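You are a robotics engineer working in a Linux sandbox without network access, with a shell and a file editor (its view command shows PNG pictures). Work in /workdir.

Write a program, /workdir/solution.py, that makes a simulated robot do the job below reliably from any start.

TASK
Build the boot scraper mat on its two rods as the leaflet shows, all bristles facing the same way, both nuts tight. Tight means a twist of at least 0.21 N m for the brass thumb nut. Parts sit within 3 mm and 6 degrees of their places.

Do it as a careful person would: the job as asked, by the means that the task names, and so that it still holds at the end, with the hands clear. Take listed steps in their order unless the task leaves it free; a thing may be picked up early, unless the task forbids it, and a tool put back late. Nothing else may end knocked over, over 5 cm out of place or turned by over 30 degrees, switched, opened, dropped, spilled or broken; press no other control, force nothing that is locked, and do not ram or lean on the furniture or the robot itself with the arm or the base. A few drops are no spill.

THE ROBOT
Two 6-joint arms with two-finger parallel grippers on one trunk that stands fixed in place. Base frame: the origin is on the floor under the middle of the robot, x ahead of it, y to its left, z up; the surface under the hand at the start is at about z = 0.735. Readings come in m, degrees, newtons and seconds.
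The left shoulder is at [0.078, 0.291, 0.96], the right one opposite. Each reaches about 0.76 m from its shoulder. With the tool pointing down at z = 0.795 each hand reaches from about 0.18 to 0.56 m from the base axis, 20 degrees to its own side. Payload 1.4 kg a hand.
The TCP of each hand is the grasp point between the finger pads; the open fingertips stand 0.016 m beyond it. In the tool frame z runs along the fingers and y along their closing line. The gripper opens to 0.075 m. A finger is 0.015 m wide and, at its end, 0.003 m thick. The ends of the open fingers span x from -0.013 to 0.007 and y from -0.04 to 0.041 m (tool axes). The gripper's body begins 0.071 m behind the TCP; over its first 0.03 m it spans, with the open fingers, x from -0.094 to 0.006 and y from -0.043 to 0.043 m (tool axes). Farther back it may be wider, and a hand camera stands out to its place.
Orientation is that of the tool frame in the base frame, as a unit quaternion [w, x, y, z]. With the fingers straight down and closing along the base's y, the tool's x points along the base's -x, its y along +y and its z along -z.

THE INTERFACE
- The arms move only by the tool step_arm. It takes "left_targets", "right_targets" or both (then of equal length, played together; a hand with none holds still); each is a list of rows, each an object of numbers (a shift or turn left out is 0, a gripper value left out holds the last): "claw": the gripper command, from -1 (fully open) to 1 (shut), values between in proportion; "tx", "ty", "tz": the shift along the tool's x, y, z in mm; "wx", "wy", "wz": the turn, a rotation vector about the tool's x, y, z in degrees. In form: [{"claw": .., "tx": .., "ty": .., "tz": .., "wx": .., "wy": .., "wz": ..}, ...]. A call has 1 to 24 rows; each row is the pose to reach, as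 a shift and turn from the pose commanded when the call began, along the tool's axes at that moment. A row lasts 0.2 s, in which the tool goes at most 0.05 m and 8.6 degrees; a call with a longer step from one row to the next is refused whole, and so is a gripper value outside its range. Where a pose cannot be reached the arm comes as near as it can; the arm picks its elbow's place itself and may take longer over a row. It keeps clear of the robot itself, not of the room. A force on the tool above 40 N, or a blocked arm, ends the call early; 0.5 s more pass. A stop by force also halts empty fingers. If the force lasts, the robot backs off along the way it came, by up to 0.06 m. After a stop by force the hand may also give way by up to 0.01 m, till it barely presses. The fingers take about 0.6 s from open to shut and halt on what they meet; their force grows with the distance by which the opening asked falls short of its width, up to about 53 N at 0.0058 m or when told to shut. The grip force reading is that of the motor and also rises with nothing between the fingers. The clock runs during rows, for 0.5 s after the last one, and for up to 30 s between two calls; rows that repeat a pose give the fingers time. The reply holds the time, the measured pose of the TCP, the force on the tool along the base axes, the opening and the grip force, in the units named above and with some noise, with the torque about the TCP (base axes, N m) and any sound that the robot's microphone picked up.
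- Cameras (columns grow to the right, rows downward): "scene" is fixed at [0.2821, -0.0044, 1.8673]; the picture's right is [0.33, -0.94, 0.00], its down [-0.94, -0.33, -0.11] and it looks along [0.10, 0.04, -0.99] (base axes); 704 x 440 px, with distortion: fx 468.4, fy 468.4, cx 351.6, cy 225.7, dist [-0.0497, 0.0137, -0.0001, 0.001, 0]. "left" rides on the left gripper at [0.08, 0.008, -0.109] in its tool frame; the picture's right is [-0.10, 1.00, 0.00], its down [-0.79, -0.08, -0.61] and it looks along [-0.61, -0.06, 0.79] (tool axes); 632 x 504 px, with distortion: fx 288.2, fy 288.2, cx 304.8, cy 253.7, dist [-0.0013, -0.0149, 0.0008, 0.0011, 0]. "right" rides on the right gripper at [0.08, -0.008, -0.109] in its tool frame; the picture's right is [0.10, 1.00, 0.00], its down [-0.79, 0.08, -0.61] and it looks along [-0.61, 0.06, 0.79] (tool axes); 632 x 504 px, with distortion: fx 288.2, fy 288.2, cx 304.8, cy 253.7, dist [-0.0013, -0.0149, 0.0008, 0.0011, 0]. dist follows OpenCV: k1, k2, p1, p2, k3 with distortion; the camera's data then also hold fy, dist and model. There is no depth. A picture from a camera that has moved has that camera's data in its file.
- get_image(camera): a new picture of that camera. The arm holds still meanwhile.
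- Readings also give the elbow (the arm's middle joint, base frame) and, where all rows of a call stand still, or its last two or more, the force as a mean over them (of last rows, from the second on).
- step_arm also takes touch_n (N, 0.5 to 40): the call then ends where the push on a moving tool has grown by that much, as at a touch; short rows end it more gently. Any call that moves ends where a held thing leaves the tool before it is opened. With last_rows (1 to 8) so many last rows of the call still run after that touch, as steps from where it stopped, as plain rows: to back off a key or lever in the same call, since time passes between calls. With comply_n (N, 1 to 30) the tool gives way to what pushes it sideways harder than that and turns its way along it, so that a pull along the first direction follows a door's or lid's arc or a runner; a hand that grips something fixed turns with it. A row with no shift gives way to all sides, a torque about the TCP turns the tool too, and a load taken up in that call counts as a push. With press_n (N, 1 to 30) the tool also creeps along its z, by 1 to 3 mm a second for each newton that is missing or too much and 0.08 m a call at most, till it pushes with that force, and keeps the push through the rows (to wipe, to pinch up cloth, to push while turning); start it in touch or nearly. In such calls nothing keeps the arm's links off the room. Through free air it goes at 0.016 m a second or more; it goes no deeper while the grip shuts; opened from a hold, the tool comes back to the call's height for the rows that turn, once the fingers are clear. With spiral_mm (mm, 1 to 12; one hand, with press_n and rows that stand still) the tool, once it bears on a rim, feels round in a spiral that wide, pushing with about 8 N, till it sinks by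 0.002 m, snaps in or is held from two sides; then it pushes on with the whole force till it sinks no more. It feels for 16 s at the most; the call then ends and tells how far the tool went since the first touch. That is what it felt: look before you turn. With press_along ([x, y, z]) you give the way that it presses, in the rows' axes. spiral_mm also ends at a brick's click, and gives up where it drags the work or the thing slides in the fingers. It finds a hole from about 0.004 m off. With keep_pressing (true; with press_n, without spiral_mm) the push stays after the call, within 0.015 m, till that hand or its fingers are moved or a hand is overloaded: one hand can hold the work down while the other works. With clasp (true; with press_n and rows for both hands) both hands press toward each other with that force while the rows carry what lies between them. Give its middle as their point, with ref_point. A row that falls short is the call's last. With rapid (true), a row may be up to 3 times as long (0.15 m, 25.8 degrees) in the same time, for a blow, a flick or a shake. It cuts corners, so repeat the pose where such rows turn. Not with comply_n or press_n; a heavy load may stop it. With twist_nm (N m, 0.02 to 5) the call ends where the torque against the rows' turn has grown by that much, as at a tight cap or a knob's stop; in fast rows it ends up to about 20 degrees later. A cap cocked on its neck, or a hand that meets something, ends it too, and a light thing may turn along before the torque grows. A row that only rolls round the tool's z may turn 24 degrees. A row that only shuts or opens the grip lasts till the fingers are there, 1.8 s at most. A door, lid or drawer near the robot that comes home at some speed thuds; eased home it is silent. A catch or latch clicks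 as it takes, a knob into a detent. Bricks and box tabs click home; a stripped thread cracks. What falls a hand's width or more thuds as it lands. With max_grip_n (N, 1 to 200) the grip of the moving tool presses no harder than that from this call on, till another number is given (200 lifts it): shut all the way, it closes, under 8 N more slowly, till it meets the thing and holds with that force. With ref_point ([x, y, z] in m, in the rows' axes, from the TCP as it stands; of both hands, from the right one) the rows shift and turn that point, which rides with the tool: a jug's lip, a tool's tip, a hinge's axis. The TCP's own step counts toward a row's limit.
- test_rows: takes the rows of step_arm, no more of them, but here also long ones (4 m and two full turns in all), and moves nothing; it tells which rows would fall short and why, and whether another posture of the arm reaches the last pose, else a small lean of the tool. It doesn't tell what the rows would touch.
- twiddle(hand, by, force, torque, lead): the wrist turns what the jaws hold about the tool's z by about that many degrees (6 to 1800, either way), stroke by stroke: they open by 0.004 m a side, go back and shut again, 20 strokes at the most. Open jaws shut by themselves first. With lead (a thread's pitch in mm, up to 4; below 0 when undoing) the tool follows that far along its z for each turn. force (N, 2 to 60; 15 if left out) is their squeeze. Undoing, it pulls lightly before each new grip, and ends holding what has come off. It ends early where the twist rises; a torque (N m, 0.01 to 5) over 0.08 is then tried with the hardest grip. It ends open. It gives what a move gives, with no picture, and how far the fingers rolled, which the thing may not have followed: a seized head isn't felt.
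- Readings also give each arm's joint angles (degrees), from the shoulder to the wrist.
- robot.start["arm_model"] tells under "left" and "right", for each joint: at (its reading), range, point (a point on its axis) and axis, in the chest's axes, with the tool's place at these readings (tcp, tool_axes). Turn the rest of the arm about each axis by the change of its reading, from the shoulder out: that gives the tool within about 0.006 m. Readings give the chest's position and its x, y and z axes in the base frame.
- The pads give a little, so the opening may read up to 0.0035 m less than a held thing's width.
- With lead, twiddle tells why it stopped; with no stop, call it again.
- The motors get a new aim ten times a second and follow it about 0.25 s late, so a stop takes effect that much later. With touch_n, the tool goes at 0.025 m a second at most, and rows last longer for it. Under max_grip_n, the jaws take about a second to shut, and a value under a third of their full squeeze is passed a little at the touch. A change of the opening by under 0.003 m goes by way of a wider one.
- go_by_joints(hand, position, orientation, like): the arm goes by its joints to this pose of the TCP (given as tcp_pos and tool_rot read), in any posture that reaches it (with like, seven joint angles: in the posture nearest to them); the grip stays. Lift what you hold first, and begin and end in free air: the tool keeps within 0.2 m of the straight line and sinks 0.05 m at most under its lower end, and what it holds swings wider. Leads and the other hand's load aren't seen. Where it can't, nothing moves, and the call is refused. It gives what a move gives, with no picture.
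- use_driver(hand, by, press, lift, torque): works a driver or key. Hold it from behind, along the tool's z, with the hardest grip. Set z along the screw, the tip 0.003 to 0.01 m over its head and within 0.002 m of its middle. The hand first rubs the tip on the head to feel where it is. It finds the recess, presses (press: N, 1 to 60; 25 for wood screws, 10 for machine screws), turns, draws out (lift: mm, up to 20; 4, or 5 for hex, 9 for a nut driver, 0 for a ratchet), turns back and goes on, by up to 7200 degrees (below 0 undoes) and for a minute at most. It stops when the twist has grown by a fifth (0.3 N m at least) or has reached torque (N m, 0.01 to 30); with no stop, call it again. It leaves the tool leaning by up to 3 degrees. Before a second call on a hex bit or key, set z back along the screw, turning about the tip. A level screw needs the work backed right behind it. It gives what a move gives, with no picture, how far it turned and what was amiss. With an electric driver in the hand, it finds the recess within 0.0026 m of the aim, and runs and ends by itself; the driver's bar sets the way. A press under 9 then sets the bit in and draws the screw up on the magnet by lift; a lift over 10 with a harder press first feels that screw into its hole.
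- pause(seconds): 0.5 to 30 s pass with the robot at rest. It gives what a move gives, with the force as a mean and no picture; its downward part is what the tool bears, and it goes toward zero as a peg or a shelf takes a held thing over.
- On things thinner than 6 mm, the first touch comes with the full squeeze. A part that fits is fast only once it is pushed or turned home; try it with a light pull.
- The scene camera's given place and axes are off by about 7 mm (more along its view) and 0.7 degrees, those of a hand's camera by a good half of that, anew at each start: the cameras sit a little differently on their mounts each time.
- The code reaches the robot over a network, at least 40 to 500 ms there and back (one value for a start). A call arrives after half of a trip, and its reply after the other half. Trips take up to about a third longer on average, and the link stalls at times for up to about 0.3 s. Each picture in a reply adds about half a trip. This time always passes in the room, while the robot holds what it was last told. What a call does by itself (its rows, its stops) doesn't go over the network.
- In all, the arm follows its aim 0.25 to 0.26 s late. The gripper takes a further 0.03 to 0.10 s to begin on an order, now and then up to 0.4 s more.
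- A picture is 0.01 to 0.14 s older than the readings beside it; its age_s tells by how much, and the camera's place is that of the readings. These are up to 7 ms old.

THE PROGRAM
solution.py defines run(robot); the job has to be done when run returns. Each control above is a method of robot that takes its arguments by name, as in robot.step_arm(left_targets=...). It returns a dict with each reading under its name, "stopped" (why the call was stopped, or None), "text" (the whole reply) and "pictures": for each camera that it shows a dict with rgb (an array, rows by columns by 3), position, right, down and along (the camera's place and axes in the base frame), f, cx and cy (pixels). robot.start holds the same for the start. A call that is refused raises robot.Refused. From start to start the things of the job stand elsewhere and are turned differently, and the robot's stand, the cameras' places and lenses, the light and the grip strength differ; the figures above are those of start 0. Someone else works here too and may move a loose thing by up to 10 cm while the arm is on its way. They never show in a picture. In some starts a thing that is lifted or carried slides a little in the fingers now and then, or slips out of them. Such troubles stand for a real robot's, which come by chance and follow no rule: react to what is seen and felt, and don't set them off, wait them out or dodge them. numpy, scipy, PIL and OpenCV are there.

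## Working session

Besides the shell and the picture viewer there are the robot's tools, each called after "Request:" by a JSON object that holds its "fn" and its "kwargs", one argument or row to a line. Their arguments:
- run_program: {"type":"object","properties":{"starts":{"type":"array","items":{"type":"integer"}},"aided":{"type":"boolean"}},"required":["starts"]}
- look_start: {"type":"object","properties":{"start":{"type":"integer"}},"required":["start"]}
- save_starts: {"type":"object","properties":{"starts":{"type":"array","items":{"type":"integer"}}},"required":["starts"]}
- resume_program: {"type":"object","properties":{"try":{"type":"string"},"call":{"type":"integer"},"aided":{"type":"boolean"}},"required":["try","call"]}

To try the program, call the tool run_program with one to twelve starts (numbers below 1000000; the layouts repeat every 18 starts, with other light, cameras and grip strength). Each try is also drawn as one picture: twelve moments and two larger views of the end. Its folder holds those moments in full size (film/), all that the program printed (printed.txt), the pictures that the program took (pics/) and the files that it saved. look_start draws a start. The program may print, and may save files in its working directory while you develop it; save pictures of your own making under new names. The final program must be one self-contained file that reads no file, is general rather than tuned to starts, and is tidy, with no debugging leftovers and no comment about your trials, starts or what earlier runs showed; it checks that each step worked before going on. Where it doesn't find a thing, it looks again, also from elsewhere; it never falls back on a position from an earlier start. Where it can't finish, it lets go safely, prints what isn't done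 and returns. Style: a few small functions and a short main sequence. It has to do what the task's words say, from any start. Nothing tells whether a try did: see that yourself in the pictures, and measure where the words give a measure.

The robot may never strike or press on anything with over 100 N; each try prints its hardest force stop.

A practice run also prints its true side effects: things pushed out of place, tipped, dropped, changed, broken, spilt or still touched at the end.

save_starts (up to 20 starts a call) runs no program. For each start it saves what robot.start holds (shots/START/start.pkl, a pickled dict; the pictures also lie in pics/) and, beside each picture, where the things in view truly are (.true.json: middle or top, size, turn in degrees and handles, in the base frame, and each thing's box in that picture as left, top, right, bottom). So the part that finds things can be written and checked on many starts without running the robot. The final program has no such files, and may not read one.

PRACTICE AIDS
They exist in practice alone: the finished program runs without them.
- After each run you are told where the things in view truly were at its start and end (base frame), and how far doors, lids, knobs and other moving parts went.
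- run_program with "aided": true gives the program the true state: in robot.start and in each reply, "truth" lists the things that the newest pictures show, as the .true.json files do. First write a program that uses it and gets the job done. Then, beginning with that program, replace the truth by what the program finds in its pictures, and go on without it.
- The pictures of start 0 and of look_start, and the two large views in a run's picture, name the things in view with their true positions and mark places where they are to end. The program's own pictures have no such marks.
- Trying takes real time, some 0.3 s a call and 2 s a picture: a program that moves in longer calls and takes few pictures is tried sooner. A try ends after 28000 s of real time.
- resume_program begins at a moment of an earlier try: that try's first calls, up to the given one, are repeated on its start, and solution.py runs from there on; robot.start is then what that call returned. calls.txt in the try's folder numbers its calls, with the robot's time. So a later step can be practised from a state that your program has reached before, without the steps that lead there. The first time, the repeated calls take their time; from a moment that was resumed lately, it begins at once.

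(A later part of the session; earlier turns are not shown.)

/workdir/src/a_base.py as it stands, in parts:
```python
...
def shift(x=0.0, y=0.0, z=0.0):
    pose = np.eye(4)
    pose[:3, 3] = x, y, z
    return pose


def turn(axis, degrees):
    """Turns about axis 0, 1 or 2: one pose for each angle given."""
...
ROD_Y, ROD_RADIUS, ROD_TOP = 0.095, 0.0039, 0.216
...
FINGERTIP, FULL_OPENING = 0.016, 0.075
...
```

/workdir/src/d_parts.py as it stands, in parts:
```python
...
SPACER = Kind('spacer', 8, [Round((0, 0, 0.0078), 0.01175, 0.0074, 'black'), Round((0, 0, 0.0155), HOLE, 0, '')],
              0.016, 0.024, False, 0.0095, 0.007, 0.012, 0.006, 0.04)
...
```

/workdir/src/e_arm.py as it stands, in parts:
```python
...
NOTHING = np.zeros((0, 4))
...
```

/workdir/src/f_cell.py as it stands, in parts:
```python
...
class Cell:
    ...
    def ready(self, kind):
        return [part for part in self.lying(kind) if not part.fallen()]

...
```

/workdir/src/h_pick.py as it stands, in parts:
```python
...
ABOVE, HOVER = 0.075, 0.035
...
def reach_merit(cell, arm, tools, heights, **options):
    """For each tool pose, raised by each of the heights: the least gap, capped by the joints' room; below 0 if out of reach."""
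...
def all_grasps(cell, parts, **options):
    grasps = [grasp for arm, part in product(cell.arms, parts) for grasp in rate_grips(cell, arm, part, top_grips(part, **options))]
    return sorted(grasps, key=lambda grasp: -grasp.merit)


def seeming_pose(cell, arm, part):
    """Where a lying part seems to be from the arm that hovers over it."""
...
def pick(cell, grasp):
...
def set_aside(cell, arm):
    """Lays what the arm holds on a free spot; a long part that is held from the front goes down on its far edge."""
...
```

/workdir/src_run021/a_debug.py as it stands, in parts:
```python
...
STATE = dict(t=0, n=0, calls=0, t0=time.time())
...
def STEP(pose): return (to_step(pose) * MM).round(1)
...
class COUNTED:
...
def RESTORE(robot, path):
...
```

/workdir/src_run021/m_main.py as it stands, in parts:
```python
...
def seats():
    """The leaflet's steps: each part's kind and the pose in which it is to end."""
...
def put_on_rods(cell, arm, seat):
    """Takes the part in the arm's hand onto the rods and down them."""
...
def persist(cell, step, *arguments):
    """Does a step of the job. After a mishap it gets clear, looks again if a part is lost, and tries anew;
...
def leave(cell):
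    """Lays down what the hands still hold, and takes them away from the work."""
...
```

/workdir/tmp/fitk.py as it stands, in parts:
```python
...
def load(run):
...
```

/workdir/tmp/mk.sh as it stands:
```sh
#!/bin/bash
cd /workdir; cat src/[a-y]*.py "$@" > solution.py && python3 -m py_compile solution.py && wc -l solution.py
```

```bash
cd /workdir && awk -F'[][ ]' '$2>=80 && $2<=100' runs/021_start70/debug.txt | cut -c1-300; grep -h "stops so far" runs/021_start*/debug.txt | sed 's/.*stops so far/stops/' | cut -c1-50 | sort | uniq -c
```

```text
[80 179s c41]    send r 9  err [-1.4 -1.8 -6.2] F [0.1, 0.2, -0.8] M [-0.01, -0.03, 0.01] w 0.0419 
[80 179s c41] pick left spacer 7.8 [-49.6 -80.8   0.1   0.1  -0.2  -0. ] tool z [ 0.69  0.12 -0.72] 0.041999999999999996
[81 180s c41]    send l 1  err [-1.   0.2 -1.6] F [-1.6, -0.9, -0.3] M [-0.02, 0.01, -0.01] w 0.0421 
[82 186s c41]    send r 24  err [ 1.1  0.6 -2.2] F [0.9, 0.2, 1.0] M [0.01, -0.02, 0.0] w 0.0419 
[83 187s c41]    send r 1  err [ 1.9  0.4 -1.6] F [0.1, -0.2, 0.2] M [0.02, -0.01, 0.0] w 0.0419 
[84 193s c42]    send l 24  err [-0.2  1.5  2.8] F [-1.0, 3.0, -0.3] M [-0.04, 0.02, -0.02] w 0.0421 
[85 194s c42]    send l 5  err [-0.   1.1  4.4] F [-0.2, 0.5, 0.0] M [-0.01, 0.03, 0.0] w 0.0421 
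[86 196s c42]    send l 6  err [ 0.9 -0.1  7. ] F [-0.1, 0.9, 0.4] M [0.02, -0.01, -0.01] w 0.0421 
[86 196s c42]    settle [0.8 1.5 1.7] [-0.03 -0.64  0.88 -0.33  0.11  0.07]
[87 196s c42] lying spacer 0.72 0.82 0.74 [66.4] [-1.8 -4.2  1.4 -0.  -0.3  0. ]
[87 196s c42]    show v008_87_lying.jpg
[88 198s c42]    send l 4  err [0.4 2.6 3.8] F [-0.9, 2.3, 0.9] M [0.01, 0.06, -0.03] w 0.0421 
[88 198s c42]    settle [1.2 0.6 3.3] [ 0.08 -0.44  0.16 -0.22 -0.06  0.32]
[89 199s c42]    send l 1  err [1.7 0.3 5.2] F [-1.0, -0.3, 0.0] M [-0.04, 0.0, -0.02] w 0.0421 
[89 199s c42]    settle [0.8 0.7 3.4] [ 0.02 -0.15 -0.51  0.61  0.04 -0.13]
[90 200s c42]    send l 1  err [ 2.8 -1.6  6.7] F [1.0, 0.1, 0.1] M [0.0, -0.01, 0.0] w 0.0421 
[90 200s c42]    settle [0.4 0.2 0.3] [ 0.1  -0.13  0.31 -0.39 -0.22  0.21]
[90 200s c42] at grasp [ 0.6  0.1  1.2  0.2  0.1 -0. ] dz -1.3
[91 201s c42]    send l 1 {'max_grip_n': 200} err [ 2.8 -1.2  6.2] F [-0.4, -0.7, 2.9] M [-0.01, 0.0, 0.0] w 0.0226 
[91 201s c42] closed spacer 0.0226 56.1
[92 203s c42]    send l 8  err [ -0.5   3.2 -12.7] F [0.0, 0.4, -0.2] M [-0.01, -0.01, 0.01] w 0.0226 
[93 207s c42]    send l 18  err [-0.6  0.6 -4.8] F [-0.5, -1.1, 0.2] M [0.05, 0.03, 0.0] w 0.0227 
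[94 209s c42]    send l 7  err [ 1.5 -1.5  5.9] F [-0.2, -0.3, 0.9] M [0.03, -0.01, -0.03] w 0.0227 
[94 209s c42]    settle [1.7 0.3 1.3] [-0.19 -0.43  0.49 -0.25  0.13 -0.05]
[95 211s c42]    send l 6  err [-2.2  0.8 12.1] F [-1.9, 4.1, 6.1] M [0.1, 0.0, 0.03] w 0.0216 
[95 211s c42] put down [-175.6  -71.     0.    -0.    -0.   -94.8] [ 0.5 -0.6  8.2 -0.2 -0.6 -0.2]
[96 212s c42]    send l 1 {'max_grip_n': 200} err [-2.6  0.   5.5] F [0.1, -0.7, 0.2] M [0.0, 0.01, 0.0] w 0.0416 stopped in row 1 (left hand): the force on the tool passed its limit at 40 N (the readings are from after the stop); the commanded pose is now the measured one stops so far: 1, the harde
[97 215s c42]    send l 9  err [ -2.2   3.7 -10.2] F [-1.8, 0.6, -1.5] M [-0.04, -0.03, 0.02] w 0.0416  stops so far: 1, the hardest at 40 N
[98 215s c42]    send l 1  err [-1.7  3.2 -9.6] F [-0.8, 0.1, -0.5] M [-0.03, 0.0, -0.04] w 0.0416  stops so far: 1, the hardest at 40 N
[98 215s c42] CHECKPOINT 98 before bristle bar [0.    0.018]
[98 215s c42] pick left bristle bar 7.7 [-35.1 213.6  -0.1  -0.3   0.4  90. ] tool z [ 0.26 -0.01 -0.97] 0.064
[99 217s c42]    send l 1  err [-1.6  3.1 -9.3] F [-0.1, 0.4, 0.1] M [0.0, 0.01, -0.01] w 0.0637  stops so far: 1, the hardest at 40 N
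[100 217s c43] anchor left [-0.04  0.03  0.03  0.16 -0.01 -0.07] None
     28 stops: 1, the hardest at 40 N
      1 stops: 1, the hardest at 40 N stopped in row 1 (le
    840 stops: 2, the hardest at 40 N
      1 stops: 2, the hardest at 40 N stopped in row 1 (ri
      1 stops: 2, the hardest at 40 N stopped in row 18 (r
      1 stops: 2, the hardest at 40 N stopped in row 2 (ri
      1 stops: 2, the hardest at 40 N stopped in row 3 (le
      1 stops: 2, the hardest at 40 N stopped in row 3 (ri
      1 stops: 2, the hardest at 40 N stopped in row 4 (le
      2 stops: 2, the hardest at 40 N stopped in row 4 (ri
```

```bash
cd /workdir && grep -H "stopped in row" runs/021_start*/debug.txt | grep send | sed 's/the commanded pose.*//' | cut -c6-260; for d in runs/021_start*; do echo $d; cat $d/printed.txt | head -20 | cut -c1-140; done
```

```text
021_start56/debug.txt:[66 164s c32]    send r 1 {'max_grip_n': 200} err [ 7.8  4.5 13.9] F [0.5, 0.2, -0.1] M [-0.01, -0.01, -0.03] w 0.0 stopped in row 1 (right hand): the held thing left the tool; 
021_start56/debug.txt:[362 800s c143]    send r 12 {'touch_n': 5} err [10.7  1.  77.6] F [-1.7, -1.0, 0.7] M [0.01, 0.01, 0.0] w 0.0226 stopped in row 3 (right hand): the force on the tool changed by as much as was asked; 
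021_start56/debug.txt:[966 2098s c306]    send l 21 {'twist_nm': 0.2} err [ 0.1 -9.5 -1.8] F [-0.1, -0.1, -1.4] M [0.15, -0.09, -0.04] w 0.0285 stopped in row 4 (left hand): the torque grew by the amount asked; 
021_start56/debug.txt:[1106 2452s c323]    send r 20 {'twist_nm': 0.2} err [-4.9 -8.8  5. ] F [0.3, -0.8, -0.9] M [0.22, 0.03, -0.06] w 0.028 stopped in row 6 (right hand): the torque grew by the amount asked; 
021_start57/debug.txt:[42 100s c35]    send r 14  err [ 18.6  34.2 -74.6] F [0.9, -1.1, 0.2] M [-0.01, 0.01, 0.01] w 0.0 stopped in row 1 (right hand): the held thing left the tool; 
021_start57/debug.txt:[702 1156s c212]    send r 18 {'touch_n': 5} err [ 0.3  0.1 89.6] F [0.1, 0.4, 0.4] M [0.02, 0.01, -0.04] w 0.029 stopped in row 10 (right hand): the force on the tool changed by as much as was asked; 
021_start57/debug.txt:[1377 2310s c399]    send l 17 {'twist_nm': 0.2} err [-10.1  -4.6   4.4] F [-1.6, -0.3, 0.3] M [0.03, -0.12, -0.07] w 0.0284 stopped in row 7 (left hand): the torque grew by the amount asked; 
021_start57/debug.txt:[1554 2661s c417]    send r 19 {'twist_nm': 0.2} err [ 0.4 -7.9 -0.7] F [-0.3, -0.1, -1.0] M [0.15, -0.13, -0.03] w 0.0281 stopped in row 8 (right hand): the torque grew by the amount asked; 
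021_start60/debug.txt:[464 789s c148]    send r 14 {'touch_n': 5} err [ 6.9  1.5 79.1] F [0.1, 0.3, 0.6] M [-0.01, -0.01, 0.01] w 0.0218 stopped in row 5 (right hand): the force on the tool changed by as much as was asked; 
021_start60/debug.txt:[937 1507s c318]    send l 2 {'touch_n': 5} err [1.  1.  7.7] F [-0.2, 0.8, 0.9] M [-0.07, 0.05, -0.01] w 0.0288 stopped in row 2 (left hand): the force on the tool changed by as much as was asked; 
021_start60/debug.txt:[1023 1736s c319]    send l 20 {'twist_nm': 0.2} err [ -7.5 -12.6   9.8] F [0.6, -0.2, -1.2] M [0.17, -0.09, 0.02] w 0.0291 stopped in row 4 (left hand): the torque grew by the amount asked; 
021_start60/debug.txt:[1164 2028s c336]    send r 19 {'twist_nm': 0.2} err [ 6.3 -8.8 -6.5] F [-0.4, -0.5, -1.0] M [0.11, 0.07, -0.02] w 0.0289 stopped in row 3 (right hand): the torque grew by the amount asked; 
021_start61/debug.txt:[921 1742s c364]    send r 2 {'touch_n': 5} err [ 0.1 -0.6 11.1] F [-0.4, 0.3, -0.3] M [-0.02, -0.08, -0.04] w 0.0291 stopped in row 2 (right hand): the force on the tool changed by as much as was asked; 
021_start61/debug.txt:[1003 1963s c365]    send l 18 {'twist_nm': 0.2} err [ 2.1 -0.  -0.4] F [0.1, 0.8, 1.0] M [0.18, -0.06, -0.02] w 0.0283 stopped in row 3 (left hand): the torque grew by the amount asked; 
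021_start61/debug.txt:[1154 2278s c385]    send r 18 {'twist_nm': 0.2} err [-0.1 -5.6 -1.9] F [-0.3, -1.1, -1.6] M [0.11, 0.15, -0.02] w 0.0287 stopped in row 4 (right hand): the torque grew by the amount asked; 
021_start62/debug.txt:[101 249s c66]    send r 12  err [ 26.4 -10.2   2.8] F [-1.0, -1.1, -0.4] M [-0.02, -0.01, 0.0] w 0.0 stopped in row 11 (right hand): the held thing left the tool; 
021_start62/debug.txt:[284 573s c116]    send r 12 {'touch_n': 5} err [ 8.9  3.2 78.5] F [-1.3, -0.1, 0.0] M [0.02, -0.03, 0.01] w 0.0225 stopped in row 3 (right hand): the force on the tool changed by as much as was asked; 
021_start62/debug.txt:[583 1104s c213]    send l 12 {'touch_n': 5} err [-0.4 -0.6 58.6] F [-0.4, -0.2, -0.8] M [0.0, 0.0, 0.03] w 0.0251 stopped in row 8 (left hand): the force on the tool changed by as much as was asked; 
021_start62/debug.txt:[637 1175s c229]    send l 10 {'touch_n': 5} err [ 2.9 -1.8 49.8] F [-2.0, 0.3, -0.2] M [0.02, 0.01, 0.0] w 0.0223 stopped in row 5 (left hand): the force on the tool changed by as much as was asked; 
021_start62/debug.txt:[689 1255s c240]    send r 10 {'touch_n': 5} err [ 4.1 -3.7 56.6] F [-2.0, -0.2, -0.1] M [0.01, -0.01, 0.02] w 0.0223 stopped in row 5 (right hand): the force on the tool changed by as much as was asked; 
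021_start62/debug.txt:[763 1394s c260]    send r 24  err [ 30.9 -99.1 197.1] F [0.4, -1.3, 1.2] M [-0.03, -0.02, -0.05] w 0.0003 stopped in row 12 (right hand): the held thing left the tool; 
021_start62/debug.txt:[985 1741s c336]    send r 17  err [-20.1  82.4 -19.2] F [-0.3, -0.2, 0.8] M [-0.01, 0.01, 0.02] w 0.0001 stopped in row 13 (right hand): the held thing left the tool; 
021_start64/debug.txt:[216 475s c80]    send l 12 {'touch_n': 5} err [ 6.7 -1.9 75. ] F [-1.0, 0.5, 0.2] M [0.0, 0.0, -0.02] w 0.0222 stopped in row 2 (left hand): the force on the tool changed by as much as was asked; 
021_start64/debug.txt:[294 636s c108]    send l 10 {'touch_n': 5} err [ 0.1  0.3 49.7] F [0.8, -1.3, -1.4] M [0.04, 0.0, 0.0] w 0.0256 stopped in row 6 (left hand): the force on the tool changed by as much as was asked; 
021_start64/debug.txt:[895 1874s c298]    send l 18 {'twist_nm': 0.2} err [ 0.9 -7.5  0.4] F [-0.3, 0.6, -0.2] M [0.29, 0.1, -0.01] w 0.0281 stopped in row 4 (left hand): the torque grew by the amount asked; 
021_start64/debug.txt:[966 1980s c315]    send l 2 {'touch_n': 5} err [0.3 2.7 6.6] F [0.4, -1.6, 2.2] M [0.13, 0.08, -0.02] w 0.0284 stopped in row 2 (left hand): the force on the tool changed by as much as was asked; 
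021_start64/debug.txt:[1049 2211s c317]    send r 18 {'twist_nm': 0.2} err [ 2.4 -2.6 -2. ] F [-0.3, 0.2, -1.3] M [0.15, 0.04, -0.08] w 0.0285 stopped in row 5 (right hand): the torque grew by the amount asked; 
021_start70/debug.txt:[96 212s c42]    send l 1 {'max_grip_n': 200} err [-2.6  0.   5.5] F [0.1, -0.7, 0.2] M [0.0, 0.01, 0.0] w 0.0416 stopped in row 1 (left hand): the force on the tool passed its limit at 40 N (the readings are from after the stop); 
021_start70/debug.txt:[136 293s c56]    send r 18  err [ 74.8  84.6 129.4] F [-9.0, -5.4, 4.7] M [1.36, -0.22, -0.65] w 0.0284 stopped in row 18 (right hand): the arm was blocked; 
021_start70/debug.txt:[138 297s c58]    send r 7  err [23.8 68.8 93.4] F [-2.6, -1.2, 0.9] M [0.07, 0.0, -0.01] w 0.0288 stopped in row 3 (right hand): the held thing left the tool; 
021_start70/debug.txt:[462 900s c177]    send l 14 {'touch_n': 5} err [ 8.4 -2.8 79. ] F [-0.1, 0.0, 1.2] M [0.04, 0.03, 0.0] w 0.0224 stopped in row 4 (left hand): the force on the tool changed by as much as was asked; 
021_start70/debug.txt:[503 967s c187]    send r 12 {'touch_n': 5} err [11.5 -2.7 74.6] F [-0.6, 0.2, 0.9] M [0.02, -0.03, -0.01] w 0.0221 stopped in row 4 (right hand): the force on the tool changed by as much as was asked; 
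021_start70/debug.txt:[862 1600s c308]    send r 14  err [ 36.1  -7.2 -75.2] F [0.1, -0.4, -0.3] M [-0.01, 0.03, -0.01] w 0.0 stopped in row 1 (right hand): the held thing left the tool; 
021_start70/debug.txt:[1032 1953s c327]    send l 18 {'twist_nm': 0.2} err [ 4.  -3.1  5.6] F [0.0, 0.2, -1.0] M [0.17, 0.04, -0.03] w 0.0279 stopped in row 3 (left hand): the torque grew by the amount asked; 
021_start70/debug.txt:[1095 2045s c344]    send r 2 {'touch_n': 5} err [ 1.7 -1.3 10.9] F [-0.9, -0.8, -1.3] M [-0.02, -0.18, -0.04] w 0.0283 stopped in row 2 (right hand): the force on the tool changed by as much as was asked; 
021_start70/debug.txt:[1177 2260s c345]    send r 18 {'twist_nm': 0.2} err [-0.1 -2.9  1.3] F [-0.5, -1.1, -1.9] M [0.16, 0.07, -0.04] w 0.0281 stopped in row 4 (right hand): the torque grew by the amount asked; 
021_start71/debug.txt:[494 872s c154]    send l 12 {'touch_n': 5} err [ 1.6 -0.2 50.1] F [1.1, -0.3, -1.7] M [-0.01, 0.01, -0.01] w 0.0246 stopped in row 9 (left hand): the force on the tool changed by as much as was asked; 
021_start71/debug.txt:[899 1607s c251]    send l 18 {'twist_nm': 0.2} err [ 0.2 -3.8  2.4] F [1.0, -0.7, 1.4] M [0.15, -0.05, -0.02] w 0.0281 stopped in row 15 (left hand): the torque grew by the amount asked; 
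021_start71/debug.txt:[908 1621s c251]    send l 18 {'twist_nm': 0.2} err [-2.  -9.8 -1.2] F [-0.3, -0.9, -1.2] M [0.15, -0.13, -0.02] w 0.0287 stopped in row 2 (left hand): the torque grew by the amount asked; 
021_start71/debug.txt:[1052 1928s c264]    send r 18 {'twist_nm': 0.2} err [ 1.9 -3.8  0.9] F [0.0, 1.5, 2.1] M [0.07, -0.02, -0.05] w 0.0285 stopped in row 15 (right hand): the torque grew by the amount asked; 
021_start71/debug.txt:[1060 1941s c264]    send r 18 {'twist_nm': 0.2} err [ 6.9 -8.7 -5.7] F [0.4, 0.6, 1.0] M [-0.02, 0.07, -0.07] w 0.0289 stopped in row 2 (right hand): the torque grew by the amount asked; 
runs/021_start56
68 168 a spacer was not grasped
end 1132 2501 5802
runs/021_start57
41 99 a spacer slipped out of the right hand
461 861 the other hand did not get hold of the bristle bar
560 979 the bristle bar does not go onto its rod
632 1049 the bristle bar does not go onto its rod
769 1272 the spacer is not seen in the hand
end 1589 2714 7402
runs/021_start60
end 1178 2049 5040
runs/021_start61
140 295 a spacer is not where it was
end 1175 2308 5089
runs/021_start62
64 160 a nut is not where it was
101 249 a nut slipped out of the right hand
416 796 the spacer is not seen in the hand
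763 1394 a slat slipped out of the right hand
985 1741 a washer slipped out of the right hand
1014 1797 no washer is seen
1040 1854 no washer is seen
1067 1919 no washer is seen
1093 1987 no washer is seen
1121 2055 no washer is seen
1148 2130 no washer is seen
1162 2169 the left arm was stopped: a row fell short
  r = _umath_linalg.det(a, signature=signature)
Traceback (most recent call last):
  File "solution.py", line 2056, in run
runs/021_start64
78 187 a spacer is not where it was
end 1077 2256 5407
runs/021_start66
Not done: the base slat with its rods was not found. Still to be mounted: bristle bar, spacer, spacer, slat, spacer, spacer, bristle bar, sp
end 14 64 126
runs/021_start70
136 293 the right arm was stopped: stopped in row 18 (right hand): the arm was blocked; the commanded pose is now the measured one
138 297 the right arm was stopped: stopped in row 3 (right hand): the held thing left the tool; the commanded pose is now the measured one
660 1252 no free way for the right arm
861 1599 a nut slipped out of the right hand
end 1207 2308 5166
runs/021_start71
end 1089 1982 5335
```

```bash
cd /workdir && cat tmp/z4.py; cat tmp/t14.py; ls runs | tail -30; ls runs/021_start57/state*; grep -n "CHECKPOINT\|FAILED" runs/021_start57/debug.txt | cut -c1-150
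```

```text
def run(robot):
    cell = RESTORE(COUNTED(robot), '/workdir/runs/016_start37/state113.pkl')
    take_stock(cell, survey(cell))
    part = next(p for p in cell.lying(WASHER) if p.off_peg())
    for k in range(4):
        try:
            if not part.off_peg():
                grasp = all_grasps(cell, [part], leans=[0], tilts=[0])[k]
                pick(cell, grasp)
                put_down(cell, grasp.arm, shift(-0.115, 0.028 - 0.01 * k, 0.005) @ turn(2, heading(part.pose)))
            print(relocate(cell, [part]), STEP(part.pose))
        except Failed as f:
            print(f); cell.mishaps += 1
            for arm in cell.arms: get_clear(cell, arm)
            empty_hands(cell)
    leave(cell)
    print('end', STATE['calls'], round(STATE['t']), round(time.time() - STATE['t0']))
# whole job on a kinematic stand-in
from fake import *
import dev, traceback
NUTS=pickle.load(open('tmp/nuts.pkl','rb'))
STATE["loud"]=False; dev.FRICTION[:]=0
def run_fake(s,verbose=False):
    cell=fake_cell(s); cell.keep_out=[]; robot=cell.robot
    cell.parts+=[Part(NUT,resting(NUT,shift(*p))) for p in NUTS[s]]
    for a in cell.arms: a.view=View(robot.start['pictures'][a.name],np.eye(4),np.full(3,140.))
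    def snap(self,arm): return arm.view.but(pose=arm.tool@arm.model.mount,balls=np.vstack([*arm.balls(),*arm.other.balls()]))
    Cell.snap=snap; Cell.look=snap
    dev.seeming_pose=lambda c,a,p:p.pose
    dev.measure_held=lambda *a:None
    def close(arm,part,width,gently=False):
        robot.held[arm.name]=width; arm.open(0); arm.load,arm.hold,arm.width=part,inv(arm.tool)@part.pose,arm.opening; return True
    dev.close_on=close
    def found(cell,part,seat): watch(cell,min(cell.arms, key=lambda arm: norm((arm.tool - seat)[:3, 3])),part,seat); return True
    dev.find_on_rods=found; count=[0]
    def tw(a,s): count[0]+=1; return 0.02*(count[0]%30)
    dev.twist=tw
    log=[]
    def dbg(*a):
        if verbose: print(*a)
        if a[0]=='pick': log.append('%s%s%.0f'%(a[1][0].upper(),a[2][:2],a[3]))
        if a[0]=='put down': log.append('PUT')
        if a[0]=='lowered': log.append('d%.0f'%(a[1]*1e3))
        if a[0]=='meeting': log.append('n%d'%a[5])
        if a[0]=='strokes': log.append('s%s%d'%(a[1][0],7.5*a[2]-7.5))
    dev.DEBUG=dbg
    for a in cell.arms: a.follow(a.joints+[0,-10,0,0,0,0])
    todo=list(seats())
    if os.environ.get('NUTS'):
        cell.parts=[p for p in cell.parts if p.kind is NUT]
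        for k,seat in todo[:-2]:
            p=Part(k,seat); p.placed=True; cell.parts.append(p)
        todo=todo[-2:]
    rescue_small_parts(cell); log.append('|')
    for kind,seat in todo:
        for k in range(4):
            try: mount(cell,kind,seat); break
            except Failed as e:
                log.append('<<%s>>'%e)
                if verbose: traceback.print_exc()
        else: break
        log.append('|')
    print(s,np.round(TR[s][:2],2),'t%.0f n%d'%(robot.t,robot.n),' '.join(log).replace(' |','|'),flush=True)
    return cell
if __name__=='__main__':
    for s in map(int,sys.argv[1:]): run_fake(s,len(sys.argv)==2)
013_start27
014_start37
014_start38
014_start39
014_start41
014_start42
014_start43
014_start44
014_start46
014_start48
014_start49
014_start51
014_start52
015_start37
015_start48
016_start37
016_start48
017_start37
018_start37
019_start37
020_start37
021_start56
021_start57
021_start60
021_start61
021_start62
021_start64
021_start66
021_start70
021_start71
runs/021_start57/state1046.pkl
runs/021_start57/state1142.pkl
runs/021_start57/state1186.pkl
runs/021_start57/state1217.pkl
runs/021_start57/state1274.pkl
runs/021_start57/state133.pkl
runs/021_start57/state1428.pkl
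runs/021_start57/state1470.pkl
runs/021_start57/state196.pkl
runs/021_start57/state231.pkl
runs/021_start57/state265.pkl
runs/021_start57/state364.pkl
runs/021_start57/state416.pkl
runs/021_start57/state443.pkl
runs/021_start57/state708.pkl
runs/021_start57/state747.pkl
runs/021_start57/state804.pkl
runs/021_start57/state897.pkl
runs/021_start57/state947.pkl
runs/021_start57/state974.pkl
87:[41 99s c35] FAILED a spacer slipped out of the right hand
246:[133 294s c58] CHECKPOINT 133 before bristle bar [0.    0.018]
369:[196 441s c97] CHECKPOINT 196 before spacer [0.095 0.04 ]
441:[231 499s c106] CHECKPOINT 231 before spacer [-0.095  0.04 ]
513:[265 561s c116] CHECKPOINT 265 before slat [0.    0.056]
730:[364 696s c139] CHECKPOINT 364 before spacer [0.095 0.074]
844:[416 767s c152] CHECKPOINT 416 before spacer [-0.095  0.074]
900:[443 822s c162] CHECKPOINT 443 before bristle bar [0.   0.09]
934:[461 861s c165] FAILED the other hand did not get hold of the bristle bar
1159:[560 979s c184] FAILED the bristle bar does not go onto its rod
1331:[632 1049s c199] FAILED the bristle bar does not go onto its rod
1483:[708 1169s c216] CHECKPOINT 708 before spacer [0.095 0.112]
1560:[747 1241s c227] CHECKPOINT 747 before spacer [-0.095  0.112]
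1609:[769 1272s c234] FAILED the spacer is not seen in the hand
1683:[804 1326s c247] CHECKPOINT 804 before slat [0.    0.128]
1879:[897 1455s c264] CHECKPOINT 897 before spacer [0.095 0.146]
1984:[947 1522s c275] CHECKPOINT 947 before spacer [-0.095  0.146]
2040:[974 1571s c284] CHECKPOINT 974 before bristle bar [0.    0.162]
2182:[1046 1712s c317] CHECKPOINT 1046 before slat [0.    0.184]
2395:[1142 1874s c357] CHECKPOINT 1142 before washer [0.095 0.202]
2489:[1186 1934s c369] CHECKPOINT 1186 before washer [-0.095  0.202]
2556:[1217 1992s c385] CHECKPOINT 1217 before nut [0.095 0.204]
2677:[1274 2068s c397] CHECKPOINT 1274 nut
2963:[1428 2376s c403] CHECKPOINT 1428 before nut [-0.095  0.204]
3052:[1470 2430s c415] CHECKPOINT 1470 nut
```

```bash
cd /workdir && (OMP_NUM_THREADS=1 timeout 500 python3 tmp/t14.py 4 2>&1 | tail -5 | cut -c1-250 &  OMP_NUM_THREADS=1 timeout 500 python3 tmp/t14.py 15 2>&1 | tail -5 | cut -c1-250; wait)
```

```text
    ^^^^^^^^^^^^^^^^^^^^^^^^^^^^^
  File "/workdir/src/e_arm.py", line 92, in <genexpr>
    position, orientation, joints = (list(self.reply[self.name + key]) for key in ('_tcp_pos', '_tool_rot', '_joint angles'))
                                          ~~~~~~~~~~^^^^^^^^^^^^^^^^^
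KeyError: 'right_joint angles'
    ^^^^^^^^^^^^^^^^^^^^^^^^^^^^^
  File "/workdir/src/e_arm.py", line 92, in <genexpr>
    position, orientation, joints = (list(self.reply[self.name + key]) for key in ('_tcp_pos', '_tool_rot', '_joint angles'))
                                          ~~~~~~~~~~^^^^^^^^^^^^^^^^^
KeyError: 'right_joint angles'
```

```bash
cd /workdir && for d in runs/021_start*; do echo $d $(grep -m1 CHECKPOINT $d/debug.txt); done; sed -i 's/^STATE\["loud"\]=False; /Arm.anchor=lambda s:None; STATE["loud"]=False; /' tmp/t14.py; (OMP_NUM_THREADS=1 timeout 900 python3 tmp/t14.py 4 15 > tmp/t14.out 2>&1 &) ; awk -F'[][ ]' '$2>=490 && $2<=520' runs/021_start57/debug.txt | grep -v show | cut -c1-200
```

```text
runs/021_start56 [111 295s c79] CHECKPOINT 111 before bristle bar [0. 0.018]
runs/021_start57 [133 294s c58] CHECKPOINT 133 before bristle bar [0. 0.018]
runs/021_start60 [77 164s c34] CHECKPOINT 77 before bristle bar [0. 0.018]
runs/021_start61 [48 121s c46] CHECKPOINT 48 before bristle bar [0. 0.018]
runs/021_start62 [145 352s c89] CHECKPOINT 145 before bristle bar [0. 0.018]
runs/021_start64 [131 321s c59] CHECKPOINT 131 before bristle bar [0. 0.018]
runs/021_start66
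runs/021_start70 [98 215s c42] CHECKPOINT 98 before bristle bar [0. 0.018]
runs/021_start71 [73 155s c37] CHECKPOINT 73 before bristle bar [0. 0.018]
[490 916s c172]    send r 1  err [  0.7   0.4 -11.1] F [0.4, -1.0, -1.8] M [-0.02, 0.01, 0.04] w 0.0217 
[490 916s c172]    settle [1.2 0.1 4.2] [ 0.1  -0.01  0.1   1.02 -0.27  0.45]
[491 916s c172]    send r 1  err [ -2.4  -0.6 -12.1] F [-0.9, -1.0, -1.9] M [-0.02, 0.03, 0.01] w 0.0217 
[491 916s c172]    settle [1.  0.4 0.6] [-0.13  0.09 -0.01 -0.45  0.24 -0.41]
[492 916s c172] fix right 0.79 0.73 [145.] [-1.5 -1.6 -2.1 -0.1  0.2 -0.1] sd [0.3 0.3 0.2 0.  0.1 0.1]
[492 916s c172] rods 0.53 [14.] [-0.  -0.  -0.1 -0.   0.  -0. ]
[493 916s c172] fix left 0.75 0.66 [99.] [ 1.1  1.4 -0.2  0.  -0.   0.2] sd [0.4 0.2 0.7 0.1 0.  0.1]
[493 916s c172] rods 0.79 [28.] [-0.1 -0.  -0.1  0.  -0.  -0. ]
[493 916s c172] held bristle bar 0.68 [0.76 0.9 ] 0.85 [ 28. 100.] [-0.  -0.9 -0.2 -0.1 -0.2 -0.1] sd [0.4 0.3 0.3 0.1 0.5 0.2] tilt [-0.3  0.2]
[493 916s c172] offset 1.6 [ 1.  -1.2  0.3 -0.2 -0.3 -0. ]
[494 918s c172]    send r 1  err [ -0.4  -0.6 -14.4] F [0.6, -0.3, -2.1] M [0.01, 0.03, -0.01] w 0.0217 
[494 918s c172]    settle [0.4 0.7 1. ] [ 0.05  0.22  0.02 -0.72  0.06 -0.63]
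[495 918s c173] fix right 0.81 0.73 [145.] [-2.3  0.3 -2.3 -0.2  0.3  0. ] sd [0.2 0.3 0.2 0.  0.1 0.1]
[495 918s c173] rods 0.9 [9.] [ 0.  0.  0.  0.  0. -0.]
[496 918s c173] fix left 0.81 0.71 [95.] [ 1.   1.2 -0.2  0.   0.   0.2] sd [0.4 0.2 0.7 0.1 0.  0.1]
[496 918s c173] rods 0.74 [26.] [-0.1 -0.  -0.1  0.  -0.  -0. ]
[496 918s c173] held bristle bar 0.68 [0.73 0.86] 0.82 [28. 99.] [ 0.9 -1.7 -0.3 -0.   0.  -0.2] sd [0.4 0.3 0.3 0.1 0.5 0.2] tilt [-0.1  0.3]
[496 918s c173] offset 1.5 [ 0.7 -1.2 -0.5 -0.3 -0.1 -0.1]
[497 920s c173]    send r 1  err [  0.2  -1.3 -17.5] F [-0.1, -1.5, -2.5] M [0.0, 0.0, 0.01] w 0.0217 
[497 920s c173]    settle [0.6 0.4 4.5] [-0.04  0.28 -0.06  0.63 -0.07  0.41]
[498 921s c173]    send r 1  err [  0.9  -1.5 -13.7] F [0.5, 0.6, -1.7] M [0.02, 0.02, -0.01] w 0.0217 
[498 921s c173]    settle [1.  0.4 1.3] [-0.12  0.18  0.17 -0.63  0.35 -0.32]
[499 922s c173]    send r 1  err [  0.   -3.3 -20.4] F [0.7, 0.6, -1.6] M [0.02, 0.05, 0.0] w 0.0217 
[499 922s c173]    settle [0.7 1.9 4.4] [-0.14  0.18  0.18  0.58 -0.08  0.6 ]
[500 923s c173]    send r 1  err [ -0.5  -3.2 -21.4] F [0.1, -0.1, -0.8] M [-0.05, 0.04, -0.01] w 0.0217 
[500 923s c173]    settle [0.4 1.1 2.3] [ 0.05  0.17 -0.07  0.38  0.13  0.26]
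[501 924s c173]    send r 1  err [  0.8   0.9 -13.6] F [0.7, 0.5, -2.1] M [0.0, 0.02, -0.01] w 0.0217 
[501 924s c173]    settle [1.6 2.3 1. ] [-0.13  0.11 -0.08 -0.49 -0.4  -0.53]
[502 925s c173]    send r 1  err [  1.3  -1.6 -12.4] F [0.1, -0.4, -1.4] M [0.01, 0.0, 0.01] w 0.0217 
[502 925s c173]    settle [0.7 1.3 0.3] [ 0.08  0.24  0.02 -0.77  0.15 -0.41]
[503 926s c173]    send r 1  err [ -0.1   0.2 -16.8] F [-0.1, 0.2, -1.1] M [0.01, -0.02, 0.0] w 0.0217 
[503 926s c173]    settle [1.8 2.2 1.3] [-0.21  0.16 -0.04  0.02 -0.13  0.15]
[504 926s c173]    send r 1  err [  1.2  -2.9 -16.5] F [-0.3, 0.4, -1.5] M [0.02, 0.0, 0.01] w 0.0217 
[504 926s c173]    settle [0.4 0.6 2.4] [0.04 0.04 0.02 0.47 0.1  0.13]
[505 926s c174] fix right 0.79 0.73 [150.] [-2.3  0.9 -2.  -0.2  0.2  0.1] sd [0.3 0.3 0.2 0.  0.1 0.1]
[505 926s c174] rods 0.87 [14.] [ 0.   0.1  0.1  0.  -0.   0. ]
[506 926s c174] fix left 0.83 0.75 [94.] [ 0.7  1.  -0.2  0.   0.   0.2] sd [0.4 0.2 0.7 0.1 0.  0.1]
[506 926s c174] rods 0.77 [25.] [-0.1  0.  -0.   0.  -0.  -0. ]
[506 926s c174] held bristle bar 0.68 [0.74 0.87] 0.83 [27. 99.] [ 0.1 -0.5 -0.2  0.2 -0.1 -0.1] sd [0.4 0.3 0.3 0.1 0.5 0.2] tilt [0.2 0. ]
[506 926s c174] offset 0.3 [-0.1 -0.1 -1.8 -0.   0.2  0.1]
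[507 929s c174]    send r 4  err [ 0.5 -3.1 -4.2] F [0.1, -0.4, -1.6] M [0.01, 0.0, -0.02] w 0.0217 
[508 930s c174]    send r 4  err [ 0.  -2.8  1.5] F [-0.7, -1.1, 0.5] M [0.06, 0.03, 0.01] w 0.0217 
[508 930s c174] entered [-0.4  0.8 -7.4  0.2 -0.1  0.2]
[509 932s c174]    send r 6  err [-0.2 -0.2  4.9] F [-0.5, 0.2, 0.2] M [0.05, 0.02, 0.01] w 0.0217 
[510 932s c175] fix right 0.78 0.7 [153.] [-1.8 -0.8 -2.5 -0.2  0.3 -0. ] sd [0.2 0.2 0.1 0.  0.1 0.1]
[510 932s c175] rods 0.78 [26.] [-0.  0. -0. -0. -0.  0.]
[511 932s c175] fix left 0.8 0.71 [97.] [ 0.5  0.9 -0.3  0.   0.   0.2] sd [0.5 0.2 0.6 0.1 0.  0.1]
[511 932s c175] rods 0.65 [22.] [-0.1 -0.  -0.1  0.  -0.  -0. ]
[511 932s c175] held bristle bar 0.65 [0.7  0.89] 0.83 [28. 99.] [-0.3  1.4  0.2  0.  -0.1  0.1] sd [0.4 0.3 0.3 0.1 0.5 0.2] tilt [-1.9 -2.1]
[511 932s c175] dipped [ 0.6  0.3 -2.6  2.1 -1.9 -0.3]
[512 935s c175]    send r 4  err [ -0.2  -1.2 -15.5] F [0.9, 1.6, -2.6] M [0.04, 0.01, -0.03] w 0.0217 
[512 935s c175]    settle [0.9 0.9 4. ] [-0.08 -0.07  0.45  0.27  0.27  0.02]
[513 935s c176] fix right 0.77 0.7 [149.] [-0.4 -1.2 -0.8 -0.1  0.1 -0.1] sd [0.2 0.3 0.2 0.  0.1 0.1]
[513 935s c176] rods 0.73 [10.] [ 0.  -0.  -0.1 -0.   0.  -0. ]
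[514 935s c176] fix left 0.81 0.69 [94.] [ 0.5  0.7 -0.1 -0.   0.   0.2] sd [0.5 0.2 0.7 0.1 0.  0.1]
[514 935s c176] rods 0.63 [23.] [-0.  0. -0.  0. -0. -0.]
[514 935s c176] held bristle bar 0.69 [0.64 0.81] 0.7 [26. 99.] [-1.   0.8 -1.   0.1  0.4  0.2] sd [0.5 0.3 0.3 0.1 0.5 0.2] tilt [0.9 0.3]
[514 935s c176] offset 2.0 [-1.3  0.1 -3.9 -0.3  0.9  0.4]
[515 937s c176]    send r 3  err [ -1.9  -1.2 -10.6] F [-1.2, -0.6, -1.1] M [0.02, -0.02, 0.06] w 0.0217 
[515 937s c176]    settle [1.4 0.6 4.1] [ 0.08 -0.28 -0.05 -0.19 -0.41 -0.04]
[516 938s c176]    send r 1  err [-1.4 -0.1 -3. ] F [-0.1, 0.2, -1.4] M [0.0, -0.02, -0.01] w 0.0217 
[516 938s c176]    settle [0.3 0.3 4.3] [ 0.04 -0.25 -0.02 -0.35  0.01 -0.08]
[517 939s c176]    send r 1  err [-1. -0. -3.] F [0.4, 0.3, -0.5] M [-0.01, 0.01, -0.03] w 0.0217 
[517 939s c176]    settle [0.2 0.2 4.4] [ 0.02 -0.27 -0.02 -0.33  0.02 -0.08]
[518 940s c176]    send r 1  err [-0.7 -0.  -1.9] F [-1.3, 0.2, -2.3] M [0.01, 0.0, 0.0] w 0.0217 
[518 940s c176]    settle [0.2 0.2 4.3] [ 0.02 -0.25 -0.02 -0.35  0.02 -0.08]
[519 940s c176]    send r 1  err [-1.1  0.2 -1.5] F [0.8, 0.0, -0.8] M [-0.02, -0.02, -0.01] w 0.0217 
[519 940s c176]    settle [0.8 0.5 3.5] [ 0.03 -0.33  0.12 -0.16  0.15  0.01]
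[520 941s c176]    send r 1  err [-2.3 -0.6 -9.3] F [-1.9, -0.3, -1.4] M [0.01, -0.01, 0.0] w 0.0217 
[520 941s c176]    settle [0.7 0.4 2.8] [ 0.03  0.08 -0.02  0.57 -0.23  0.23]
```

```bash
cd /workdir && cat > tmp/z5.py <<'E'


def run(robot):
    global line_up
    cell = RESTORE(COUNTED(robot), '/workdir/runs/021_start61/state48.pkl')
    todo = list(seats())
    plain = line_up
    errs = [0.9, -1.0]
    def skewed(cell, arm, over):
        if arm.load.kind.long and errs:
            e = errs.pop(0); pivot = shift(y=np.sign(e) * ROD_Y)
            over = over @ pivot @ turn(2, e) @ inv(pivot)
        return plain(cell, arm, over)
    line_up = skewed
    persist(cell, mount, *todo[0])
    cell.mishaps = 1
    for k in range(2):
        part = cell.ready(SPACER)[k]
        g = all_grasps(cell, [part], leans=[15], tilts=[0])[0]
        wide = FULL_OPENING - 0.001 - part.kind.width
        for g in all_grasps(cell, [part], leans=[15], tilts=[0]):
            aside = (wide / 2 - 0.005) * (1 - 2 * k)
            if reach_merit(cell, g.arm, (part.pose @ g.grip @ shift(y=aside))[None], (0.005, 0.025, 0.05, ABOVE), opening=part.kind.width + wide, cargo=NOTHING, without=[part])[0] > 0.004:
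                break
        try:
            pick(cell, g._replace(aside=aside, opening=part.kind.width + wide))
            put_on_rods(cell, g.arm, todo[1 + k][1])
        except Failed as f:
            print(f)
    leave(cell)
    print('end', STATE['calls'], round(STATE['t']), round(time.time() - STATE['t0']))
E
tmp/mk.sh tmp/z5.py
```

```text
2132 solution.py
```

Request:
{"fn": "resume_program", "kwargs": {
  "try": "021_start61",
  "call": 48
}}

```text
start 61: the program crashed; ended at 249 s after 76 calls; force stops 0; side effects: none; picture: runs/023_start61/film.png
truly, at the start (base frame, m): coir bristle bar middle [0.342, 0.124, 0.758], turned 0.0 degrees; black spacer middle [0.244, -0.154, 0.755], turned -6.0 degrees; black spacer middle [0.181, -0.154, 0.755], turned -38.0 degrees; dark wooden slat middle [0.341, -0.295, 0.756], turned 0.0 degrees; black spacer middle [0.29, -0.151, 0.755], turned -168.0 degrees; black spacer middle [0.431, -0.115, 0.755], turned 78.0 degrees; coir bristle bar middle [0.342, 0.201, 0.758], turned 0.0 degrees; black spacer middle [0.246, -0.1, 0.755], turned 160.0 degrees; black spacer middle [0.208, -0.236, 0.755], turned 136.0 degrees; dark wooden slat middle [0.341, -0.365, 0.756], turned 0.0 degrees; black spacer middle [0.287, -0.053, 0.755], turned -112.0 degrees; black spacer middle [0.177, -0.078, 0.755], turned -157.0 degrees; coir bristle bar middle [0.313, 0.328, 0.756], turned 155.0 degrees; dark wooden slat middle [0.341, -0.435, 0.756], turned 0.0 degrees; wide washer middle [0.222, 0.057, 0.76], turned 90.0 degrees; wide washer middle [0.287, 0.057, 0.76], turned 90.0 degrees
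truly, at the end (base frame, m): coir bristle bar middle [0.372, -0.085, 0.776], turned -90.0 degrees; black spacer middle [0.244, -0.154, 0.755], turned -6.0 degrees; black spacer middle [0.181, -0.154, 0.755], turned -38.0 degrees; dark wooden slat middle [0.341, -0.295, 0.756], turned 0.0 degrees; black spacer middle [0.29, -0.151, 0.755], turned -168.0 degrees; black spacer middle [0.241, -0.015, 0.755], turned -162.0 degrees; coir bristle bar middle [0.342, 0.201, 0.758], turned 0.0 degrees; black spacer middle [0.246, -0.1, 0.755], turned 160.0 degrees; black spacer middle [0.208, -0.236, 0.755], turned 136.0 degrees; dark wooden slat middle [0.341, -0.365, 0.756], turned 0.0 degrees; black spacer middle [0.287, -0.053, 0.755], turned -112.0 degrees; black spacer middle [0.177, -0.078, 0.755], turned -157.0 degrees; coir bristle bar middle [0.313, 0.328, 0.756], turned 155.0 degrees; dark wooden slat middle [0.341, -0.435, 0.756], turned 0.0 degrees; wide washer middle [0.222, 0.057, 0.76], turned 90.0 degrees; wide washer middle [0.287, 0.057, 0.76], turned 90.0 degrees
Traceback (most recent call last):
  File "solution.py", line 2120, in run
    g = all_grasps(cell, [part], leans=[15], tilts=[0])[0]
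        ~~~~~~~~~~~~~~~~~~~~~~~~~~~~~~~~~~~~~~~~~~~~~~~^^^
IndexError: list index out of range
```

```bash
cd /workdir; grep -v "show\|fix\|rods" runs/023_start61/debug.txt | cut -c1-180 | tail -48; cat tmp/t14.out | cut -c1-700
```

```text
[92 206s c16]    settle [0.6 0.6 1.9] [ 0.12 -0.44 -0.08  0.75 -0.09  0.48]
[93 207s c16]    send r 1  err [-0.4  0.1 -0.8] F [0.7, 0.6, -1.7] M [0.0, -0.03, -0.02] w 0.0216 
[93 207s c16]    settle [0.4 1.1 0.9] [-0.13  0.24  0.29 -0.94  0.21 -0.31]
[94 208s c16]    send r 1  err [ 0.4 -2.4 -5.4] F [0.4, 0.4, -0.4] M [0.02, 0.07, -0.01] w 0.0216 
[94 208s c16]    settle [0.9 0.5 1.8] [-0.01 -0.44 -0.23  1.14 -0.36  0.75]
[95 209s c16]    send r 1  err [ 0.1 -1.2  1.1] F [0.2, 1.3, -1.0] M [0.01, 0.04, 0.0] w 0.0216 
[95 209s c16]    settle [0.4 0.9 1.1] [-0.04 -0.33  0.13  0.31 -0.04  0.02]
[96 210s c16]    send r 1  err [-1.4 -3.9 -2.1] F [-0.4, -1.3, -0.7] M [-0.02, 0.01, 0.01] w 0.0216 
[96 210s c16]    settle [0.6 0.3 1.6] [ 0.06 -0.12  0.08 -0.29 -0.09  0.13]
[98 210s c17] held bristle bar 0.18 [0.63 0.84] 0.74 [24. 92.] [ 0.7 -1.2  0.   0.2 -0.1 -0.3] sd [0.5 0.6 0.3 0.1 0.6 0.1] tilt [-0.3 -0.5]
[98 210s c17] offset 1.6 [-0.  -1.5  0.7  0.6 -0.3 -0.3]
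[99 212s c17]    send r 1  err [-0.  -3.6 -4.3] F [0.1, -0.6, -1.5] M [0.01, 0.01, -0.02] w 0.0216 
[99 212s c17]    settle [1.2 1.2 0.8] [-0.03  0.3  -0.22 -0.05  0.19  0.02]
[100 213s c17]    send r 1  err [ 1.   0.1 -3.4] F [0.4, 0.0, -1.8] M [-0.03, 0.05, 0.0] w 0.0216 
[100 213s c17]    settle [1.  1.7 0.6] [-0.01 -0.08  0.4  -0.35 -0.07 -0.15]
[101 214s c17]    send r 1  err [-0.4 -3.1 -1. ] F [-1.0, -2.0, -1.9] M [0.01, 0.01, -0.02] w 0.0216 
[101 214s c17]    settle [1.2 0.8 1.7] [-0.1   0.34 -0.34 -0.85  0.07 -0.4 ]
[102 215s c17]    send r 1  err [ 2.  -0.3 -4. ] F [0.7, 0.7, -2.1] M [0.01, 0.05, -0.01] w 0.0216 
[102 215s c17]    settle [0.3 1.1 2.2] [-0.05  0.    0.28  0.24  0.03  0.2 ]
[103 216s c17]    send r 1  err [-0.2 -2.7 -7. ] F [0.6, -0.2, -1.6] M [0.03, 0.02, 0.03] w 0.0216 
[103 216s c17]    settle [0.1 0.4 2.3] [ 0.03  0.02 -0.1   0.98 -0.05  0.43]
[104 216s c17]    send r 1  err [ 0.1 -0.3 -4.9] F [0.1, -0.3, -1.5] M [-0.02, 0.0, -0.02] w 0.0216 
[104 216s c17]    settle [0.4 0.5 3.1] [-0.02  0.01  0.22  0.62  0.11  0.27]
[105 217s c17]    send r 1  err [-0.4 -2.1 -5.6] F [0.7, -0.6, -1.8] M [0.03, 0.02, -0.01] w 0.0216 
[105 217s c17]    settle [1.2 0.4 1.4] [ 0.03  0.03 -0.25 -0.16 -0.46 -0.25]
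[106 218s c17]    send r 1  err [ 0.3 -0.3 -3.7] F [-0.2, 0.7, -2.6] M [0.03, -0.03, -0.01] w 0.0216 
[106 218s c17]    settle [0.8 0.2 2. ] [-0.04 -0.12  0.1   1.    0.25  0.73]
[108 218s c18] held bristle bar 0.17 [0.65 0.86] 0.75 [24. 94.] [ 0.2  0.2 -0.1  0.1  0.1 -0. ] sd [0.5 0.6 0.3 0.1 0.6 0.1] tilt [0.4 0.1]
[108 218s c18] offset 0.7 [ 0.4  0.2 -1.8 -0.1  0.4  0.2]
[109 221s c18]    send r 4  err [-0.8 -0.9  1.6] F [-0.7, -0.9, 0.0] M [-0.01, 0.05, 0.04] w 0.0216 
[110 222s c18]    send r 4  err [-0.1 -0.4 -0.8] F [-0.4, 0.6, -0.3] M [0.02, 0.02, 0.05] w 0.0216 
[110 222s c18] entered [  0.2   0.4 -13.6  -1.9   1.4   0.3]
[111 224s c18]    send r 6  err [ 0.6 -0.9 -1.4] F [-1.1, -0.4, -1.1] M [0.0, -0.03, 0.03] w 0.0216 
[113 224s c19] held bristle bar 0.15 [0.76 0.89] 0.8 [25. 91.] [ 0.3  0.2  0.3  0.1 -0.4  0.2] sd [0.5 0.7 0.4 0.1 0.6 0.1] tilt [-0.9 -0.6]
[113 224s c19] dipped [  1.7   1.5 -15.    0.6  -0.9  -0.9]
[114 231s c19]    send r 24  err [ 0.6 -0.9 -4.7] F [-0.1, 0.5, -1.8] M [0.02, 0.02, 0.0] w 0.0216 
[115 232s c19]    send r 1  err [ 0.6 -1.3 -4.8] F [1.1, 1.2, -2.2] M [0.03, -0.02, -0.16] w 0.0216 
[117 232s c20] held bristle bar 0.19 [0.68 0.88] 0.71 [20. 91.] [ 0.5 -0.3 -0.4  0.5  0.1  0.7] sd [0.5 0.7 0.4 0.1 0.6 0.2] tilt [-0.2 -0.3]
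[117 232s c20] dipped [  0.8   0.3 -17.8   0.3  -0.2  -0. ]
[118 234s c20]    send r 1  err [ 0.4 -1.1 -4.8] F [0.5, 0.7, -3.3] M [0.02, -0.01, 0.0] w 0.0287 
[118 234s c20] lowered 0.18 [  0.6   0.5 180.1   0.6  -0.1   0. ]
[119 235s c20]    send r 1 {'max_grip_n': 200} err [ 0.4 -1.1 -4.8] F [0.1, 0.2, -2.1] M [0.04, 0.01, -0.01] w 0.0287 
[120 237s c20]    send r 7  err [ 0.5 -0.5 -4.7] F [0.1, -0.3, 1.3] M [-0.25, 0.1, 0.03] w 0.0286  heard: thud
[120 237s c25] watch right 120 74 3.1 [-0.06 -0.15  0.26] [ 42.   3.  26.  61.   0. -66.]
[121 237s c25] anchor right [-0.04  0.55 -0.19  0.22  0.07 -1.57] None
[122 248s c25]    send r 24  err [-1.9 -3.2 -0.5] F [-0.5, -0.4, -0.2] M [0.01, 0.0, -0.04] w 0.0286 
[123 249s c25]    send r 3  err [-1.6 -2.1  0.2] F [-1.0, -1.3, -0.4] M [-0.01, -0.02, -0.01] w 0.0286 
[124 249s c26] seated bristle bar 0.77 0.81 0.73 [96.] [-0.4 -0.5 -1.5  0.3 -0.4 -0. ]
4 [ 0.48 -0.08] t1046 n450 Rsp8 PUT Rsp8 PUT| Lbr8 n36 d158| Rsp8 d82| Rsp8 d82| Rsl8 n28 d7| Rsp8 d46| Rsp8 d46| Lbr8 n33 d108| Rsp8 d14| Rsp8 d14| Rsl8 n20 d0| Rsp8 d7| Rsp8 d7| Lbr8 n38 d12| Rsl8 n5 d16| Rwa8 d4| Rwa8 d4| Rnu8 d-3 sl120| Rnu8 d-3 sr120|
15 [ 0.53 -0.18] t1108 n474 Rsp8 PUT Rsp5 PUT| Lbr6 n40 d180| Rsp8 d82| Rsp8 d82| Rsl8 n24 d0| Rsp8 d46| Rsp8 d46| Rbr3 n10 d0| Rsp8 d14| Rsp8 d14| Rsl8 n28 d0| Rsp8 d7| Rsp8 d7| Lbr8 n40 d36| Rsl8 n33 d16| Rwa8 d4| Rwa8 d4| Rnu8 d-3 sr120| Rnu5 PUT Rnu8 d-3 sr120|
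```

```bash
cd /workdir && cat > tmp/z5.py <<'E'


def run(robot):
    cell = RESTORE(COUNTED(robot), '/workdir/runs/021_start61/state48.pkl')
    cell.mishaps = 1
    for k in range(2):
        wide = FULL_OPENING - 0.001 - SPACER.width
        aside = (wide / 2 - 0.005) * (1 - 2 * k)
        for g in all_grasps(cell, cell.ready(SPACER), leans=[15 + 20 * k], tilts=[0]):
            part = g.part
            if reach_merit(cell, g.arm, (part.pose @ g.grip @ shift(y=aside))[None], (0.005, 0.025, 0.05, ABOVE), opening=part.kind.width + wide, cargo=NOTHING, without=[part])[0] > 0.004:
                break
        try:
            pick(cell, g._replace(aside=aside, opening=part.kind.width + wide))
            print(STEP(g.arm.hold @ g.grip))
            set_aside(cell, g.arm)
            print(STEP(part.pose), STEP(seeming_pose(cell, g.arm, part)))
        except Failed as f:
            print(f)
    print('end', STATE['calls'], round(STATE['t']), round(time.time() - STATE['t0']))
E
tmp/mk.sh tmp/z5.py
```

```text
2121 solution.py
```

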